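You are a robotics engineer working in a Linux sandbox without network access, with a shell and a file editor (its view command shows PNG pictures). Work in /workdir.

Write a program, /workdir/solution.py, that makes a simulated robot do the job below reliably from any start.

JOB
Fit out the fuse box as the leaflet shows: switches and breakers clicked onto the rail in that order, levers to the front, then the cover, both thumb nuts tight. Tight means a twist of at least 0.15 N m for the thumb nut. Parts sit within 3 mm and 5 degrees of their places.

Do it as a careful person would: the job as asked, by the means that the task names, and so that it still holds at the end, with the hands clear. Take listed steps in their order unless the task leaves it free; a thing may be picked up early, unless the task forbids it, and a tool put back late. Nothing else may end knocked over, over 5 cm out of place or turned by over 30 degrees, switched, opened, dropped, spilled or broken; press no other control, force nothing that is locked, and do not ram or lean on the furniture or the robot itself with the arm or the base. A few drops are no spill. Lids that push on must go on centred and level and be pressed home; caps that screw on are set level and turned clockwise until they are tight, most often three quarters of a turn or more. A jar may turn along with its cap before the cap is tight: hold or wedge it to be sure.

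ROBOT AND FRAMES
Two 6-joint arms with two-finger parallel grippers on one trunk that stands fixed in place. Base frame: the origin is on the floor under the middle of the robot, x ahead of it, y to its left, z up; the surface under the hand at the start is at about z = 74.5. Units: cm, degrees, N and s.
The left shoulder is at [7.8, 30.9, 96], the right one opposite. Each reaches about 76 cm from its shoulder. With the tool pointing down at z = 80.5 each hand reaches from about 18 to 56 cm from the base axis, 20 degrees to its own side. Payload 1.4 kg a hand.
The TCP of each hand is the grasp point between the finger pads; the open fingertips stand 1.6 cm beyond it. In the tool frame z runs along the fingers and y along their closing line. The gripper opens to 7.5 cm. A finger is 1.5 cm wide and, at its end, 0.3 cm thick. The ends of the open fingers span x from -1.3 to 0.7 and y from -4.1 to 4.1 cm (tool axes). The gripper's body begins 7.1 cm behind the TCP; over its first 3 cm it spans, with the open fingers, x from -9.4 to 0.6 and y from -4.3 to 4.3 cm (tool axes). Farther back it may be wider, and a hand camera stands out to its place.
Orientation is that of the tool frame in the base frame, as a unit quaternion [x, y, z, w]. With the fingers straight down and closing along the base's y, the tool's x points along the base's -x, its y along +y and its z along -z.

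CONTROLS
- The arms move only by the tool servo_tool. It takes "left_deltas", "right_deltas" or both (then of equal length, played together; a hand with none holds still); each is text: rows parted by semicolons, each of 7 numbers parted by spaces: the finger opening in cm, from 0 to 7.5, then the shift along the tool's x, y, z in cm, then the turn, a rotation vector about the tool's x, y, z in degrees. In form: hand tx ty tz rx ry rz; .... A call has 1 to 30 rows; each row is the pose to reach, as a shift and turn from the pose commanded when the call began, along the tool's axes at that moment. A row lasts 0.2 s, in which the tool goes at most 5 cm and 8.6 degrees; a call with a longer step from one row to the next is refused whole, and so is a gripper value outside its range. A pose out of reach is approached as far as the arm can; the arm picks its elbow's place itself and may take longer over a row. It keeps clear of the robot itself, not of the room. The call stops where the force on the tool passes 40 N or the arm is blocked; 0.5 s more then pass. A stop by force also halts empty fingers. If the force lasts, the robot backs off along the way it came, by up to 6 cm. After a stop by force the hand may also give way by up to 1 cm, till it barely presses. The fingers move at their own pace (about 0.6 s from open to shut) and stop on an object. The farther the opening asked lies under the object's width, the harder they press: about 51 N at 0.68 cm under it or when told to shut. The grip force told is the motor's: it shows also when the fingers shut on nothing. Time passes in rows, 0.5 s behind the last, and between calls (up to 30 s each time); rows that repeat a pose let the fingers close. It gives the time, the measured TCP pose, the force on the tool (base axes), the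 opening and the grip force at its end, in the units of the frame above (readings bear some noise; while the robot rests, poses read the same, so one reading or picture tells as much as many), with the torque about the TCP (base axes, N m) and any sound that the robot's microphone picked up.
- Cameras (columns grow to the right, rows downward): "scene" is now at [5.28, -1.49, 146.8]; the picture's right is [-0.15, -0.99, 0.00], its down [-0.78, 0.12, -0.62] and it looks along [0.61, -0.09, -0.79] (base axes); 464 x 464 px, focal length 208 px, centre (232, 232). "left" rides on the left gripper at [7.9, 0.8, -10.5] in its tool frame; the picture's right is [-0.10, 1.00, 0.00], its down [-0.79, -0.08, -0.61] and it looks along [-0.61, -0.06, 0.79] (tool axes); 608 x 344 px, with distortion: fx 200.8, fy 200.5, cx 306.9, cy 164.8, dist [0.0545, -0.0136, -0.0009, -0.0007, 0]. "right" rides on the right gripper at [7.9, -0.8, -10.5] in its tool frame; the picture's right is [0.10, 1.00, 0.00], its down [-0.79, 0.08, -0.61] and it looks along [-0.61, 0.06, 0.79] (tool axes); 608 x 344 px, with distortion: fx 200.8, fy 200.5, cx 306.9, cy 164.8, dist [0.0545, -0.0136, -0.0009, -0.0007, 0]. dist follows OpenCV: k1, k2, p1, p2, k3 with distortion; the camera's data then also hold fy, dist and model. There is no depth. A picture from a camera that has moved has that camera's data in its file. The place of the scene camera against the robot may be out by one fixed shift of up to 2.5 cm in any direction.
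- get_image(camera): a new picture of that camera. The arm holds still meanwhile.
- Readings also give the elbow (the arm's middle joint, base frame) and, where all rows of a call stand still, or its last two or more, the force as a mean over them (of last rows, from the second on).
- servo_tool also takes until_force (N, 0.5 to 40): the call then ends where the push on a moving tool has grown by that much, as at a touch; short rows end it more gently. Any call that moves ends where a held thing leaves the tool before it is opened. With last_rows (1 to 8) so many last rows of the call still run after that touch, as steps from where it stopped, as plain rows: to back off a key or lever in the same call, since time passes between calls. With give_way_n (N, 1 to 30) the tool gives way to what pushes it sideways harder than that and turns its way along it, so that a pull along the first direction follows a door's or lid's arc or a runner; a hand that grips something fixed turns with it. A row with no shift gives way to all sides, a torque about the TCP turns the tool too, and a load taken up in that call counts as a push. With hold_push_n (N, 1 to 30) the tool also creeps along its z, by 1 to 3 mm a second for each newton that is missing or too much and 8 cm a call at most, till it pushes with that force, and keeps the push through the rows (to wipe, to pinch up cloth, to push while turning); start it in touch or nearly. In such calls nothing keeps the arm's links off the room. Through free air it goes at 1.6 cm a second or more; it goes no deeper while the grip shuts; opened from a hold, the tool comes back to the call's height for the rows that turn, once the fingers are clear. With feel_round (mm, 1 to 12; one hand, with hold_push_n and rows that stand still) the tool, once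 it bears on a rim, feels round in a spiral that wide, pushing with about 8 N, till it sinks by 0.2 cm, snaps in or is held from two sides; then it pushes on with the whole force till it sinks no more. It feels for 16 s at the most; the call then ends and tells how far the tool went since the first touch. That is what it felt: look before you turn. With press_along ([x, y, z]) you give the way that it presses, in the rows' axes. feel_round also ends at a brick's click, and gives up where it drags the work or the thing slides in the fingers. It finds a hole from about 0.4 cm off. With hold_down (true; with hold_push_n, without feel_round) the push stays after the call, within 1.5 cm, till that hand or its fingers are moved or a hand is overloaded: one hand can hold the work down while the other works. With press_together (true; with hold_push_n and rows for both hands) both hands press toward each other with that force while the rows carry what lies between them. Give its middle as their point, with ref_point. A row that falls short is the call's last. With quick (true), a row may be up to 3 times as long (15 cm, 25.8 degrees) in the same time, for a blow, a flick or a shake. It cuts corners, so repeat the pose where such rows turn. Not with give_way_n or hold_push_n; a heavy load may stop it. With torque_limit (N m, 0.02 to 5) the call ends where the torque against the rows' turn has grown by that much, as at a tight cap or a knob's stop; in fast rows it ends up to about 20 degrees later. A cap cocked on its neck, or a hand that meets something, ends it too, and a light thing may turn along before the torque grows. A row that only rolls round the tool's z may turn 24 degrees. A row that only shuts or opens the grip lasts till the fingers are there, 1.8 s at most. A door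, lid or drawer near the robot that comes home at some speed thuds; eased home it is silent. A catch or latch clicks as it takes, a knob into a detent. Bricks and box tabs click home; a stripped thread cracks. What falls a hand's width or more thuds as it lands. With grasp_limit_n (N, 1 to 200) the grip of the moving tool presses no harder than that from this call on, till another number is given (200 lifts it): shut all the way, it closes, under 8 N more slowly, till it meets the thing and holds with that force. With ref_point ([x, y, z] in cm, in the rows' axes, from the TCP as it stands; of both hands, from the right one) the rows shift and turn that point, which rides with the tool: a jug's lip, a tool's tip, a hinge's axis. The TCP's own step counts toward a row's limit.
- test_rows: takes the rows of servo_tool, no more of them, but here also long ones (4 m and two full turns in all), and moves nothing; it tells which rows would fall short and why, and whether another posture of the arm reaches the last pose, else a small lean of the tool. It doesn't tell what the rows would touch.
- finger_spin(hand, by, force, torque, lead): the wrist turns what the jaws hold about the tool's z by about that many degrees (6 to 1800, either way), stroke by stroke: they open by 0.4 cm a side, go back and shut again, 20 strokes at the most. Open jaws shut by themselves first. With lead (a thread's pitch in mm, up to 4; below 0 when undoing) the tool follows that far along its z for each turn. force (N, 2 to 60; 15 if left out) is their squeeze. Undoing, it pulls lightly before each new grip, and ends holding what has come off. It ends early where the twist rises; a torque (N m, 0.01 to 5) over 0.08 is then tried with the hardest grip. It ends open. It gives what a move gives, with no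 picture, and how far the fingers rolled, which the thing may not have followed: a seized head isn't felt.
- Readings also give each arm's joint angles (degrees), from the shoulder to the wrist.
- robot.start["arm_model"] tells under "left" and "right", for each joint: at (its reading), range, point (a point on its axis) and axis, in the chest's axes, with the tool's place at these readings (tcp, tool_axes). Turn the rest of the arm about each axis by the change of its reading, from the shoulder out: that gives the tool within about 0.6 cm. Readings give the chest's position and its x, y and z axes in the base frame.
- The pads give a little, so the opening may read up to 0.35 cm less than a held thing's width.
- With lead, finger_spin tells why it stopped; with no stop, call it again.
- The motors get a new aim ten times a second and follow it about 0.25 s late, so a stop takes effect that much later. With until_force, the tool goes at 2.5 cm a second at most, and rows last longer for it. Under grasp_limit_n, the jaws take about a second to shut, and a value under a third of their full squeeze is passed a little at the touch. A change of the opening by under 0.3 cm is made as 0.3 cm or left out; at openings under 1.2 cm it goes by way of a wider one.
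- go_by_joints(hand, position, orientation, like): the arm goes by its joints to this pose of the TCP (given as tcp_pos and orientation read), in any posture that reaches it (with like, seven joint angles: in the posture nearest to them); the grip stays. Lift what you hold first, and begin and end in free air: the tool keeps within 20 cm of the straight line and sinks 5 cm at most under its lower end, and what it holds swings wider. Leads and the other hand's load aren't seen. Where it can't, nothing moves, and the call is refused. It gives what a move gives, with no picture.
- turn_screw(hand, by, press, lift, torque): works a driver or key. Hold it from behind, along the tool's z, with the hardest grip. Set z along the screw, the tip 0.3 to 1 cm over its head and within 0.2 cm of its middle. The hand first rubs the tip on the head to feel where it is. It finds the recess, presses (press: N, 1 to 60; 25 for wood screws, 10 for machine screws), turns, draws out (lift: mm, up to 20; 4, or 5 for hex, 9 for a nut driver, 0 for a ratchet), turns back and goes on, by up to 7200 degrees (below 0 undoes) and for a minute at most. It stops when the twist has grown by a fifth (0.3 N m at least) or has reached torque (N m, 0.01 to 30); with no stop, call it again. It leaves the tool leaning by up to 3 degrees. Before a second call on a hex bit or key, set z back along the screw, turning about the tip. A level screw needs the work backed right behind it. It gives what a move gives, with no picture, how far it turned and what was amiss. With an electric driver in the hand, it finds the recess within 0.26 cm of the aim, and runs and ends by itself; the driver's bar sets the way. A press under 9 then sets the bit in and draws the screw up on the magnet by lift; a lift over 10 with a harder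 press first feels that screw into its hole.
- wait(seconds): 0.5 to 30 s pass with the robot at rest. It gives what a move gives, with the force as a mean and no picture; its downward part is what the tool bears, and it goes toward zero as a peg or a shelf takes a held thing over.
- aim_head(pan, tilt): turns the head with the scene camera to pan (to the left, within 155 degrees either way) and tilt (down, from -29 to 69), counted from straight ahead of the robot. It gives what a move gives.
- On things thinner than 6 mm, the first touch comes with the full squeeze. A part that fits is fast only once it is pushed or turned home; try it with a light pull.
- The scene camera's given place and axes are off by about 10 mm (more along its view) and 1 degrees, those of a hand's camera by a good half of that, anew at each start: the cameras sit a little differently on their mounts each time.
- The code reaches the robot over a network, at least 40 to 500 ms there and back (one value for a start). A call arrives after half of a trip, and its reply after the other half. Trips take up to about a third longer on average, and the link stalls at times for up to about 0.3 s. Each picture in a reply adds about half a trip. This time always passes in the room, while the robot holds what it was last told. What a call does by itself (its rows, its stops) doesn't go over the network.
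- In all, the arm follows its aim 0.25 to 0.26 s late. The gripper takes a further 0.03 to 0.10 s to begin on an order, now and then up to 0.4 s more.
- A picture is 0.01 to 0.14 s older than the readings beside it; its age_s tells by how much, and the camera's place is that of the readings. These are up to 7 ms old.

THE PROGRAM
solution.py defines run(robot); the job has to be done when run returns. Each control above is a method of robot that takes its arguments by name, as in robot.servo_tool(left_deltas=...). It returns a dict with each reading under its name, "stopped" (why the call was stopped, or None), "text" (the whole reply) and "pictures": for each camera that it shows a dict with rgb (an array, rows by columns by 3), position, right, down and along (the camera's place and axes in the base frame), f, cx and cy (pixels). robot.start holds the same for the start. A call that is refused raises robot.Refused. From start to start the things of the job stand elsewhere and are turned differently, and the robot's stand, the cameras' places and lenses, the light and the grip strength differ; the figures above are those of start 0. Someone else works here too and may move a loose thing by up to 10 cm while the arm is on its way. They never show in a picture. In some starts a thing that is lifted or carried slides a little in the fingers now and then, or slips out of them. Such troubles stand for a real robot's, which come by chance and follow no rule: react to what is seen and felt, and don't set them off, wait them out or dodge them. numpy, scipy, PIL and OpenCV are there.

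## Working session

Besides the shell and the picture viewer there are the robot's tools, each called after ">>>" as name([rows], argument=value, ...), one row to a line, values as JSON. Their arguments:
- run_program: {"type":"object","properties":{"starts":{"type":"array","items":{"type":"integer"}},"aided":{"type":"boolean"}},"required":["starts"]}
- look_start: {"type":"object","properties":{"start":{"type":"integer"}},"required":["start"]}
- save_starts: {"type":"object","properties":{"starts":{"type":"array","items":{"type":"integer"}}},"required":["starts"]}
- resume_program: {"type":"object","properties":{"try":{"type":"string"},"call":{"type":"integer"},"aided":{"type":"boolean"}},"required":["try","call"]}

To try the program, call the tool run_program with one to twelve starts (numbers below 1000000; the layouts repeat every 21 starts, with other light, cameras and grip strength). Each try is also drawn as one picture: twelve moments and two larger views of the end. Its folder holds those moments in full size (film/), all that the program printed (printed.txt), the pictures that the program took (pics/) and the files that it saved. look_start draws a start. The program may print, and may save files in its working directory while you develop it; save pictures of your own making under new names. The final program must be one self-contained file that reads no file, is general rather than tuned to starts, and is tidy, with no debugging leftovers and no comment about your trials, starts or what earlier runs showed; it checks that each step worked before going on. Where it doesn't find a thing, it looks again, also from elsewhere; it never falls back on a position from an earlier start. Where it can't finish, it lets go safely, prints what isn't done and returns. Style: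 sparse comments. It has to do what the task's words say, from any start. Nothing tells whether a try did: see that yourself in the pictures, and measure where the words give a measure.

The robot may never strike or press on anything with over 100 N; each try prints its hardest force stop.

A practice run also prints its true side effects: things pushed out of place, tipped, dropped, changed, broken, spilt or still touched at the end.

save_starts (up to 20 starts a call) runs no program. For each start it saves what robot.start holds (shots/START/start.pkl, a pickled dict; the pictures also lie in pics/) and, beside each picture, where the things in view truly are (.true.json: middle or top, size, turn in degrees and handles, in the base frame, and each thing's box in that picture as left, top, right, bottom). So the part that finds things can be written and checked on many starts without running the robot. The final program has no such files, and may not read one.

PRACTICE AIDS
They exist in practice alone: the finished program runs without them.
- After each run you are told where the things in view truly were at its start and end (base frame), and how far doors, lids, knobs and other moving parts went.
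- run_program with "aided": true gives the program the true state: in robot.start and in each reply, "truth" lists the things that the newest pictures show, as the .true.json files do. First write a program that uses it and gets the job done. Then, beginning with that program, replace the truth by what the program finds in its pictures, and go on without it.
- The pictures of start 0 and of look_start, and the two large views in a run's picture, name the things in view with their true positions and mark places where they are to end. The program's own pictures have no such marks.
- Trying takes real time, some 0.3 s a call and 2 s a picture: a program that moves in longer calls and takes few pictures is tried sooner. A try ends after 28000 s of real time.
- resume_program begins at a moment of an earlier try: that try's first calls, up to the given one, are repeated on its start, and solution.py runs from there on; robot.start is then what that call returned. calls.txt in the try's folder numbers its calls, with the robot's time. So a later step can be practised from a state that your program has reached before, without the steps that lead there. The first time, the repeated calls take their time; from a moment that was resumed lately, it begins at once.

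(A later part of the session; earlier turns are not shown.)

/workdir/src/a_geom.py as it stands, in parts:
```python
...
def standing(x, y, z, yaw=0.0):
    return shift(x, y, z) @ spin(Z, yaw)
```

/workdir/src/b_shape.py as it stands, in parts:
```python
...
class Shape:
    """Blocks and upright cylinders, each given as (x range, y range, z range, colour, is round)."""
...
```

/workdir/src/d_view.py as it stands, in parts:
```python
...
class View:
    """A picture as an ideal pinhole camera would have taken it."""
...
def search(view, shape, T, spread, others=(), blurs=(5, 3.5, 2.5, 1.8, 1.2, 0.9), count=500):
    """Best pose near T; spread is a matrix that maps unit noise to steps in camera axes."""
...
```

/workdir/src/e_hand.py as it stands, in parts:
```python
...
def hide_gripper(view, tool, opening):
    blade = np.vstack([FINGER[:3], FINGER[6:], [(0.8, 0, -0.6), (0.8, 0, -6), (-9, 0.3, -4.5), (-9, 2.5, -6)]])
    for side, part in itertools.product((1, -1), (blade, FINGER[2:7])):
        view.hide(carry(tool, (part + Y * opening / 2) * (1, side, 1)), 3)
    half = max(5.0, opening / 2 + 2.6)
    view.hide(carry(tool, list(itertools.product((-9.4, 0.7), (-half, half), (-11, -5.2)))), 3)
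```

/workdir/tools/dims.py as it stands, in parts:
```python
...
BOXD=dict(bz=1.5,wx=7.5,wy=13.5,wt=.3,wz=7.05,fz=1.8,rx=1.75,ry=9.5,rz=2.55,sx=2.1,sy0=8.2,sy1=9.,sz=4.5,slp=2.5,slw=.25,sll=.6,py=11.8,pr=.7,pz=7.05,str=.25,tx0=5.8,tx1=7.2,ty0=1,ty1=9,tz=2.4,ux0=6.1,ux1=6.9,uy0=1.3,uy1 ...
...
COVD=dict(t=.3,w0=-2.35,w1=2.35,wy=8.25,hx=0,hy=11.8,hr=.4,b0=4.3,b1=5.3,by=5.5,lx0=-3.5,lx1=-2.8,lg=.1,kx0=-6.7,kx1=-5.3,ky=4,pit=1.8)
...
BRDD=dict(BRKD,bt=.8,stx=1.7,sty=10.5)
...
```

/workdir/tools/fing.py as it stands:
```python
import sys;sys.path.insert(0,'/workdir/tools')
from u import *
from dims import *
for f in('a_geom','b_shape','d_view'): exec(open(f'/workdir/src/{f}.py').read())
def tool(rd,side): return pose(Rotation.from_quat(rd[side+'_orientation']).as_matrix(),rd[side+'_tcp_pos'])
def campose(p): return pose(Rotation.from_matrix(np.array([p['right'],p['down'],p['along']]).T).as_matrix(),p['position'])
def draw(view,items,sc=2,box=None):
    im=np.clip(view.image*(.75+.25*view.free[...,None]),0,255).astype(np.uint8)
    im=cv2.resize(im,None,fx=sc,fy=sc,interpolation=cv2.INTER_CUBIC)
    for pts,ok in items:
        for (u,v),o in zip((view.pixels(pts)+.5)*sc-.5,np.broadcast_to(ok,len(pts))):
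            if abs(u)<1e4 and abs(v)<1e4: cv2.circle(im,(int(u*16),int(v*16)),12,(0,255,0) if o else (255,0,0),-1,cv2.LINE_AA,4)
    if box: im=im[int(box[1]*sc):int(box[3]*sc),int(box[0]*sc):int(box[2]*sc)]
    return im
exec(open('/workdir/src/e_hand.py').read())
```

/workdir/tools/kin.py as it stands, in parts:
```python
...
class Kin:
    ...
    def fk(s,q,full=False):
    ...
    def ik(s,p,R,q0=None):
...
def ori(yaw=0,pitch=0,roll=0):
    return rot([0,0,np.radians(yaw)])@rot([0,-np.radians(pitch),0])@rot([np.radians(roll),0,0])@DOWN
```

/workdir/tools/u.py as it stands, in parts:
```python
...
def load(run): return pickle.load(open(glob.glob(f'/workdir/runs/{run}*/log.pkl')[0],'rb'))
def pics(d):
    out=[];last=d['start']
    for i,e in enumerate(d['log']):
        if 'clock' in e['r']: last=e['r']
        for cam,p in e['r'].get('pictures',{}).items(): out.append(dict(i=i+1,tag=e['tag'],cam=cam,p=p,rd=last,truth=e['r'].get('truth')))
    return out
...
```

```bash
cd /workdir; cat > tools/reach.py <<'E'
import pickle,sys;sys.path.insert(0,'tools')
from kin import *
np.set_printoptions(precision=0,suppress=True,linewidth=200)
d=pickle.load(open('shots/15/start.pkl','rb'));K={s:Kin(d,s) for s in('left','right')}
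def marg(s,p,R):
    k=K[s];a=np.degrees(np.arctan2(p[1]-k.pt[0][1],p[0]-6))*k.ax[0][2]
    q,e=k.ik(np.array(p,float),R,[a,40,60,60,90,0])
    m=min((q-k.rng[:,0]).min(),(k.rng[:,1]-q).min(),q[2]-20)
    return (m if e<.02 else -10-e*10),q
for bx,by in[(49,-2.5),(49,-7.5),(49,-12.5),(54,-2.5),(54,-7.5),(54,-12.5),(54,-17.5),(54,-22.5)]:
    print('box',bx,by)
    for sy in(6.3,0,-7.2):
        o=[]
        for s in K:
            for yaw in(90,-90):
                o.append(f'{s[0]}{yaw}:'+str(np.array([min(marg(s,(bx,by+sy,z),ori(yaw,l))[0] for z in(83,87)) for l in(-25,-12,0,15,30)]).clip(-9).astype(int)))
        print('  slot',sy,*o)
    for off in(0,):
      for yaw in(90,-90):
        print('  cover',off,yaw,'pick',np.array([min(marg('right',(bx+4.5,by-33+off,z),ori(yaw,l))[0] for z in(78.7,81)) for l in(-25,-12,0,15,30,45)]),'place',np.array([min(marg('right',(bx+4.5,by+off,z),ori(yaw,l))[0] for z in(83.6,86.5)) for l in(-25,-12,0,15,30,45)]))
    for sy in(11.8,-11.8):
        print('  nut',sy,*[s[0]+str(np.array([min(marg(s,(bx,by+sy,86.5),ori(np.degrees(np.arctan2(by+sy-K[s].pt[0][1],bx-6))+y,l))[0] for y in(-45,0,45)) for l in(0,10,20,30,40)]).clip(-9).astype(int)) for s in K])
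E
python3 tools/reach.py
```

```text
box 49 -2.5
  slot 6.3 l90:[ 6  4  1 -9 -9] l-90:[-9 -9 -9 17 33] r90:[-9 -9 -9 -9 23] r-90:[-9 -9 -9 -9 -9]
  slot 0 l90:[-9 -9 -9 -9 -9] l-90:[-9 -9 -9 -9 28] r90:[-9 -9 -9 14 33] r-90:[ 5  2 -9 -9 -9]
  slot -7.2 l90:[-9 -9 -9 -9 -9] l-90:[-9 -9 -9 -9 -9] r90:[-9 -9  9 23 34] r-90:[14 11  7  1 -9]
  cover 0 90 pick [28. 28. 27. 21. 14.  2.] place [-93. -69. -49. -28.  12.  36.]
  cover 0 -90 pick [13. 20. 25. 28. 28. 23.] place [   7.    5.  -56.  -80. -100. -116.]
  nut 11.8 l[-9 22 36 48 57] r[-9 -9 -9 -9 26]
  nut -11.8 l[-9 -9 -9 -9 -9] r[ 8 26 39 51 57]
box 49 -7.5
  slot 6.3 l90:[ 0 -9 -9 -9 -9] l-90:[-9 -9 -9 -9 30] r90:[-9 -9 -9 10 32] r-90:[ 3  1 -9 -9 -9]
  slot 0 l90:[-9 -9 -9 -9 -9] l-90:[-9 -9 -9 -9 -9] r90:[-9 -9  3 21 34] r-90:[11  8  5 -9 -9]
  slot -7.2 l90:[-9 -9 -9 -9 -9] l-90:[-9 -9 -9 -9 -9] r90:[-9  6 16 25 32] r-90:[21 17 13  7 -9]
  cover 0 90 pick [ 29.  25.  21.  15.   7. -72.] place [-85. -64. -38. -12.  24.  37.]
  cover 0 -90 pick [-33.  13.  21.  28.  32.  31.] place [  13.   10.    5.  -49.  -87. -112.]
  nut 11.8 l[-9 14 31 45 57] r[-9 -9 -9 28 45]
  nut -11.8 l[-9 -9 -9 -9 -9] r[13 29 41 53 57]
box 49 -12.5
  slot 6.3 l90:[-9 -9 -9 -9 -9] l-90:[-9 -9 -9 -9  9] r90:[-9 -9 -9 20 34] r-90:[ 9  7  3 -9 -9]
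  slot 0 l90:[-9 -9 -9 -9 -9] l-90:[-9 -9 -9 -9 -9] r90:[-9  1 13 24 33] r-90:[18 14 11  5 -9]
  slot -7.2 l90:[-9 -9 -9 -9 -9] l-90:[-9 -9 -9 -9 -9] r90:[ 5 14 20 25 29] r-90:[29 24 20 13  6]
  cover 0 90 pick [  22.   19.   15.    9.  -55. -110.] place [-85. -67. -18.  13.  24.  32.]
  cover 0 -90 pick [-61. -15.  15.  26.  34.  40.] place [  19.   16.   12.  -53. -110. -125.]
  nut 11.8 l[-9 -9 20 39 54] r[-9 -9 25 41 55]
  nut -11.8 l[-9 -9 -9 -9 -9] r[16 31 42 53 56]
box 54 -2.5
  slot 6.3 l90:[ 8  6 -9 -9 -9] l-90:[-9 -9 -9 -9  9] r90:[-9 -9 -9 -9 -9] r-90:[ 0 -9 -9 -9 -9]
  slot 0 l90:[-9 -9 -9 -9 -9] l-90:[-9 -9 -9 -9 -9] r90:[-9 -9 -9 -9 -2] r-90:[ 7  5 -9 -9 -9]
  slot -7.2 l90:[-9 -9 -9 -9 -9] l-90:[-9 -9 -9 -9 -9] r90:[-9 -9 -9 -9 21] r-90:[15 13  4 -9 -9]
  cover 0 90 pick [  3.   9.   7. -12. -22. -63.] place [-110.  -93.  -81.  -68.  -44.  -22.]
  cover 0 -90 pick [-39. -20. -15.   3.   8.   0.] place [ -25.  -40.  -48.  -67.  -88. -113.]
  nut 11.8 l[-9 -9 24 40 55] r[-9 -9 -9 -9 -9]
  nut -11.8 l[-9 -9 -9 -9 -9] r[-9 11 30 44 57]
box 54 -7.5
  slot 6.3 l90:[ 3 -9 -9 -9 -9] l-90:[-9 -9 -9 -9 -9] r90:[-9 -9 -9 -9 -9] r-90:[ 5 -6 -9 -9 -9]
  slot 0 l90:[-9 -9 -9 -9 -9] l-90:[-9 -9 -9 -9 -9] r90:[-9 -9 -9 -9 20] r-90:[13 10 -9 -9 -9]
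  slot -7.2 l90:[-9 -9 -9 -9 -9] l-90:[-9 -9 -9 -9 -9] r90:[-9 -9 -9 11 21] r-90:[22 18 10 -9 -9]
  cover 0 90 pick [ 14.  11.  -6. -19. -40. -60.] place [-92. -73. -59. -49. -33. -12.]
  cover 0 -90 pick [-47. -34. -24. -13.   9.  14.] place [ -15.  -27.  -37.  -55.  -92. -112.]
  nut 11.8 l[-9 -9 -9 32 48] r[-9 -9 -9 -9 20]
  nut -11.8 l[-9 -9 -9 -9 -9] r[-9 17 33 46 57]
box 54 -12.5
  slot 6.3 l90:[-9 -9 -9 -9 -9] l-90:[-9 -9 -9 -9 -9] r90:[-9 -9 -9 -9 18] r-90:[11  9 -9 -9 -9]
  slot 0 l90:[-9 -9 -9 -9 -9] l-90:[-9 -9 -9 -9 -9] r90:[-9 -9 -9  9 21] r-90:[19 16  8 -9 -9]
  slot -7.2 l90:[-9 -9 -9 -9 -9] l-90:[-9 -9 -9 -9 -9] r90:[-9 -9  6 14 19] r-90:[20 17 13  5 -9]
  cover 0 90 pick [ 16.   4. -16. -27. -53. -77.] place [-78. -61. -46. -32. -21.  -2.]
  cover 0 -90 pick [-60. -46. -36. -23.   0.  18.] place [-10. -20. -31. -66. -89. -96.]
  nut 11.8 l[-9 -9 -9  8 35] r[-9 -9 -9 17 39]
  nut -11.8 l[-9 -9 -9 -9 -9] r[-9 20 34 47 57]
box 54 -17.5
  slot 6.3 l90:[-9 -9 -9 -9 -9] l-90:[-9 -9 -9 -9 -9] r90:[-9 -9 -9  6 21] r-90:[17 14  7 -9 -9]
  slot 0 l90:[-9 -9 -9 -9 -9] l-90:[-9 -9 -9 -9 -9] r90:[-9 -9  2 13 20] r-90:[22 18 12  1 -9]
  slot -7.2 l90:[-9 -9 -9 -9 -9] l-90:[-9 -9 -9 -9 -9] r90:[-9  7 11 14 15] r-90:[16 16 14 10  1]
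  cover 0 90 pick [-289.  -15.  -29.  -45.  -62.  -77.] place [-69. -55. -36. -26. -17. -10.]
  cover 0 -90 pick [-77. -63. -55. -36. -17.  15.] place [ -6. -30. -24. -69. -69. -97.]
  nut 11.8 l[-9 -9 -9 -9 11] r[-9 -9 10 35 51]
  nut -11.8 l[-9 -9 -9 -9 -9] r[-9 21 35 48 57]
box 54 -22.5
  slot 6.3 l90:[-9 -9 -9 -9 -9] l-90:[-9 -9 -9 -9 -9] r90:[-9 -9 -9 13 20] r-90:[23 18 11 -9 -9]
  slot 0 l90:[-9 -9 -9 -9 -9] l-90:[-9 -9 -9 -9 -9] r90:[-9  3  9 14 17] r-90:[18 17 14  8 -9]
  slot -7.2 l90:[-9 -9 -9 -9 -9] l-90:[-9 -9 -9 -9 -9] r90:[ 9 12 13 13 10] r-90:[10 13 14 13  9]
  cover 0 90 pick [-11. -27. -41. -55. -76. -96.] place [-63. -52. -31. -48. -18. -16.]
  cover 0 -90 pick [-99. -86. -75. -48. -29.   4.] place [-30. -35. -20. -58. -56. -80.]
  nut 11.8 l[-9 -9 -9 -9 -9] r[-9 -9 26 42 56]
  nut -11.8 l[-9 -9 -9 -9 -9] r[-9 21 35 48 57]
```

```bash
cd /workdir; python3 - <<'E'
import pickle,numpy as np,os
np.set_printoptions(precision=3,suppress=True,linewidth=200)
o=[]
for s in os.listdir('shots'):
    d=pickle.load(open(f'shots/{s}/start.pkl','rb'))
    for side in('left','right'):
        m=d['arm_model'][side];P=np.array(m['point']);A=np.array(m['axis']);R=np.array(m['tool_axes']).T;t=np.array(m['tcp']);q=m['at']
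        z=R[:,2];a5=A[5]*(1 if side=='left' else -1);n=A[1];dn=np.cross(n,a5)
        f=P[4]-P[3]
        o.append([np.linalg.norm((P[1]-P[0])[:2]),np.linalg.norm(P[3]-P[1]),np.linalg.norm(f),(P[5]-P[4])@a5,(P[5]-P[4])@dn,(P[5]-P[4])@n,*(R.T@(P[5]-t)),*(R.T@(P[6]-t)),q[1]+q[3]-np.degrees(np.arctan2(np.linalg.norm(f[:2]),f[2]))])
print(np.mean(o,0),np.std(o,0))
E
cat > src/c_models.py <<'E'


# ---------------------------------------------------------------- the parts
# Origins lie under the middle; x points to the back (away from the levers), y to the left.

TABLE, WHITE, WOOD, DARK = (125, 125, 125), (185, 182, 175), (160, 122, 78), (50, 50, 52)
GREY, STEEL, BRASS = (85, 85, 88), (150, 150, 152), (150, 112, 40)
TINTS = {"red": (185, 50, 45), "orange": (215, 120, 40), "purple": (130, 70, 165), "yellow": (210, 175, 40),
         "blue": (45, 90, 175), "black": (50, 50, 50), "green": (50, 150, 75)}
WIDTHS = {name: 3.6 if name in ("red", "orange") else 1.8 for name in TINTS}
LEAFLET_ORDER = ("red", "orange", "purple", "yellow", "blue", "black", "green")
E
cat > tools/em.py <<'E'
exec(open('/workdir/tools/fing.py').read())
M,nom=pickle.load(open('/workdir/tools/mounts.pkl','rb'))
BOXD.update(wz=7.1,rx=1.75,rz=2.52,sx=2.07,sy0=8.18,sy1=8.95,pz=7.1,tz=2.6,tx1=7)
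COVD.update(w0=-2.34,w1=2.34,wy=8.23,hr=.3,b0=3.87,b1=5.07,by=5.95,lx0=-3.48,lx1=-2.9,kx0=-6.6,kx1=-5.4,ky=4.5)
BRDD.update(nz=6.4,l0=-1.46,l1=-.72,lm=.15,top=7.15,p0=.96,p1=2.12,pm=.09,scr=.3,bt=.7)
out=[]
for what,(fn,D,W,tags) in {'box':(box_s,BOXD,standing(49,-7.5,74.5),['box']),'cover':(cover_s,COVD,standing(48.5,-40.5,76.6),['cover','up']),'board':(board_s,BRDD,standing(48.5,38.5,74.5),['brk'])}.items():
    P=[p for p in pics(load('005')) if p['tag'] in tags]
    if what=='board': P+=[p for p in pics(load('004')) if p['tag'] in('brk','brk2','brk4','brk5')]
    sh=Shape(fn(D));under=Shape([((-12,8),(-14.5,14.5),(-2,-1.2),WOOD)]);oth=lambda T:[(under,T)] if what=='cover' else []
    for p in P:
        side=p['cam'];v=View(p['p']);m=M[(15,side)];hide_gripper(v,m,7.5);tl=campose(p['p'])@inv(nom[side])
        T=m@inv(tl)@W
        r=T[:3,3]-m[:3,3];S=np.zeros((6,6));S[:3,:3]=np.eye(3)*.5;S[3:,3:]=np.eye(3)*2.5*DEG;S[:3,3:]=np.cross(np.eye(3)*2.5*DEG,r).T
        T=search(v,sh,T,S,oth(T));f=Fit(v,sh,T,oth(T),reaches=(6,5,4,3,2,2,1.5))
        out.append((side,what,tl,W@inv(f.T)@m,p['rd'][side+'_joint angles'],f.quality,p['i']))
pickle.dump(out,open('/workdir/tools/em.pkl','wb'))
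E
python3 tools/em.py; cat > tools/em2.py <<'E'
exec(open('/workdir/tools/fing.py').read())
from kin import Kin
d=pickle.load(open('shots/15/start.pkl','rb'));out=pickle.load(open('tools/em.pkl','rb'))
for side in('right','left'):
    k=Kin(d,side);O=[o for o in out if o[0]==side];F=[];Yv=[]
    for _,w,tl,tr,q,ql,i in O:
        q=np.array(q)[[0,1,3,4,5,6]];p,R,P,A=k.fk(q,True)
        J=np.r_[np.cross(A,p-P).T*DEG,A.T]
        ms=[(1.5,(P[1]+P[2])/2,1),(1,(P[2]+P[3])/2,2),(.5,P[4],3),(1,p+R@[-4,0,-10],5)]
        tau=np.array([sum(m*np.cross(c-P[j],-Z)@A[j] for m,c,n in ms if n>=j) for j in range(6)])/[1,80,50,10,10,10]
        F.append(np.c_[J,(J*tau)[:,1:],np.r_[R,np.zeros((3,3))],np.r_[np.eye(3),np.zeros((3,3))],np.r_[np.zeros((3,3)),R]]);g=gap(tl,tr);Yv.append(np.r_[g[:3],g[3:]/DEG])
    F=np.array(F);Yv=np.array(Yv);Wt=np.r_[[10]*3,[4]*3]
    for nm,idx in dict(off=np.r_[0:6],offtool=np.r_[0:6,11:14],sag=np.r_[0:11],sagtool=np.r_[0:14],sagbase=np.r_[0:11,14:17],all=np.r_[0:20]).items():
        A=(F[:,:,idx]*Wt[:,None]).reshape(-1,len(idx));x=np.linalg.solve(A.T@A+np.eye(len(idx))*.3,A.T@(Yv*Wt).ravel());r=Yv-F[:,:,idx]@x
        print(side,nm,r.std(0),x)
    for o,y,rr in zip(O,Yv,r): print(o[6],o[1],np.array(o[4])[[0,1,3,4,5,6]].astype(int),y,rr)
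E
python3 tools/em2.py
```

```text
[  2.     26.4    25.224   3.95    7.399  -0.001  -7.644   1.418 -16.631  -4.4    -0.001 -13.1    13.759] [0.003 0.003 0.004 0.004 0.004 0.005 0.313 1.724 0.004 0.004 0.004 0.004 0.01 ]
right off [0.23 0.48 0.18 0.31 0.3  0.13] [-0.28  2.51 -4.17  4.93  0.62 -0.01]
right offtool [0.16 0.45 0.21 0.31 0.29 0.13] [-0.2   2.87 -3.33  3.78  0.62  0.09 -0.12 -0.09 -0.64]
right sag [0.15 0.45 0.11 0.33 0.28 0.13] [-0.27  3.69 -4.82  4.57  0.63  0.04 -0.84  0.4   1.97  1.26  0.01]
right sagtool [0.14 0.44 0.1  0.32 0.23 0.13] [-0.24  4.31 -4.96  3.92  0.63  0.07 -1.17  1.21  1.25  0.44  0.01 -0.12 -0.03 -0.42]
right sagbase [0.05 0.1  0.05 0.24 0.16 0.12] [ 0.11 -1.16 -0.02  2.87  0.63  0.39  0.45  0.85  1.11  1.26  0.    1.55 -0.01 -0.  ]
right all [0.05 0.09 0.05 0.23 0.13 0.12] [ 0.1  -1.33  0.2   2.76  0.58  0.19  0.53  0.74  1.12  1.58  0.    0.04  0.03 -0.01  1.58 -0.02 -0.01  0.08  0.13  0.19]
26 box [28 44 58 77 89 28] [ 0.23 -0.92  0.14 -2.27  2.72 -0.39] [ 0.05 -0.09 -0.07 -0.07 -0.06 -0.11]
28 box [23 51 51 76 89 23] [-0.01 -0.68  0.13 -1.86  2.74 -0.21] [-0.13  0.01 -0.08  0.12 -0.27  0.07]
30 box [ 24  46  61  72  90 -20] [ 0.05 -0.87  0.21 -2.31  2.66 -0.43] [-0.07 -0.11 -0.07 -0.28 -0.16 -0.16]
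32 box [ 26  45  62  72  90 -63] [ 0.12 -0.94  0.12 -2.32  2.53 -0.44] [-0.02 -0.11 -0.07 -0.25 -0.14 -0.16]
34 box [ 15  35  78  60  70 -73] [-0.14 -0.73 -0.08 -2.09  3.12 -0.33] [-0.03 -0.02 -0.01 -0.19 -0.05  0.04]
36 box [29 22 97 43 99 27] [-0.11 -0.92 -0.2  -2.43  3.02 -0.5 ] [ 0.03  0.07  0.01 -0.26 -0.2  -0.09]
38 box [ 36  12 124  18 107  32] [ 0.03 -1.18 -0.42 -2.58  3.23 -0.26] [ 0.06 -0.01 -0.02 -0.2   0.18  0.15]
40 box [27 31 79 69 90 27] [ 0.1  -0.7   0.23 -2.52  2.7  -0.18] [-0.03  0.13 -0.01 -0.42 -0.01  0.1 ]
42 box [ 13  40  78  55  65 104] [ 0.13 -0.43 -0.35 -1.8   3.53 -0.11] [-0.04  0.08 -0.   -0.07  0.11  0.21]
44 box [ 24  39  75  55  71 115] [ 0.25 -0.97 -0.46 -2.29  2.89 -0.45] [ 0.04 -0.18 -0.01 -0.05 -0.28 -0.08]
2 cover [-12  38  73  68  90 -12] [ 0.01  0.17  0.4   0.37  3.46 -0.42] [ 0.08 -0.1   0.11  0.31  0.03 -0.14]
4 cover [-11  47  74  57  90 -11] [-0.06  0.2   0.36  0.36  3.51 -0.4 ] [-0.01 -0.06  0.06  0.31  0.04 -0.12]
6 cover [-2 50 71 58 90 -2] [-0.08 -0.01  0.34 -0.32  3.31 -0.36] [-0.   -0.01  0.05  0.18 -0.16 -0.08]
8 cover [ -13   39   85   55   90 -103] [-0.04  0.34  0.02  0.46  3.05 -0.2 ] [ 0.03  0.1  -0.04  0.35 -0.16  0.07]
10 cover [  2  37  98  44 114 -87] [ 0.11 -0.05  0.21 -0.51  2.81 -0.29] [-0.04  0.01  0.01 -0.16 -0.07 -0.08]
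12 cover [ -8  30  95  54  90 -53] [-0.03  0.25  0.3  -0.11  3.22 -0.12] [0.07 0.12 0.02 0.1  0.01 0.16]
14 cover [-16  43  74  63  89  73] [ 0.    0.5   0.11  0.72  3.15 -0.15] [-0.02  0.14  0.04  0.31 -0.28  0.12]
24 cover [ 1 20 95 64 89  1] [-0.09 -0.11  0.36 -0.58  3.2  -0.4 ] [ 0.03  0.02  0.07  0.16 -0.01 -0.12]
left off [0.17 0.21 0.19 0.2  0.16 0.1 ] [-0.65  1.79 -2.71  3.21 -0.98  2.78]
left offtool [0.1  0.21 0.21 0.2  0.16 0.1 ] [-0.65  2.12 -2.02  2.24 -0.98  2.77 -0.08 -0.   -0.51]
left sag [0.09 0.19 0.06 0.18 0.26 0.1 ] [-0.66  2.86 -3.81  3.08 -1.    2.74 -0.82  0.87  0.62 -1.6   0.  ]
left sagtool [0.08 0.19 0.07 0.18 0.22 0.1 ] [-0.62  3.35 -3.65  2.36 -1.    2.79 -1.    1.32  0.2  -2.17  0.   -0.08  0.03 -0.45]
left sagbase [0.04 0.1  0.03 0.18 0.12 0.1 ] [-0.49 -0.56 -0.32  2.42 -0.97  2.91  0.29  0.28  0.67 -0.09  0.    0.98  0.19 -0.13]
left all [0.05 0.09 0.03 0.14 0.12 0.1 ] [-0.46 -0.54 -0.24  2.63 -0.92  1.48  0.27  0.03  0.51 -0.54  0.   -0.01 -0.07 -0.27  0.98  0.17 -0.49  0.06  0.08 -1.48]
48 board [-10  29  82  68  90 -10] [ 0.02 -0.12  0.19 -1.58  2.12  3.45] [ 0.04  0.06  0.01 -0.19 -0.03  0.04]
50 board [-1 36 80 63 90 -1] [-0.02  0.06  0.19 -1.06  2.18  3.47] [-0.02  0.06 -0.   -0.02 -0.17  0.06]
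52 board [-3 56 43 75 89 -3] [-0.22 -0.1   0.09 -1.45  2.38  3.11] [-0.1  -0.12  0.01 -0.07 -0.08 -0.21]
54 board [-11  37  78  63  90  78] [ 0.26 -0.06  0.07 -1.46  2.24  3.27] [ 0.05 -0.1  -0.06 -0.02  0.22 -0.14]
56 board [  0  35  82  62 104  90] [ 0.22  0.19  0.03 -1.    1.6   3.38] [ 0.07 -0.    0.   -0.12  0.1   0.07]
58 board [ 2 27 92 60 90 48] [ 0.16  0.22  0.19 -0.94  2.19  3.44] [ 0.    0.12 -0.01 -0.   -0.12  0.03]
60 board [ -2  31  86  62  90 -92] [-0.28  0.07 -0.02 -0.57  2.3   3.31] [-0.05 -0.1   0.02  0.31 -0.01 -0.11]
37 board [-11  16  95  57  88 -11] [-0.15 -0.2   0.04 -2.14  2.35  3.26] [-0.02  0.04  0.   -0.19  0.14  0.06]
39 board [-9 28 84 47 86 -9] [-0.28 -0.02 -0.19 -2.43  2.29  3.01] [-0.04  0.11 -0.02 -0.06 -0.18  0.11]
43 board [-13   0 125  21  82 -11] [-0.2  -0.39 -0.47 -3.1   2.4   2.4 ] [ 0.03 -0.11 -0.02  0.03 -0.06  0.08]
45 board [ 17  13 105  41  95  16] [-0.13  0.42 -0.11 -0.97  2.76  3.  ] [0.04 0.06 0.06 0.15 0.02 0.09]
```

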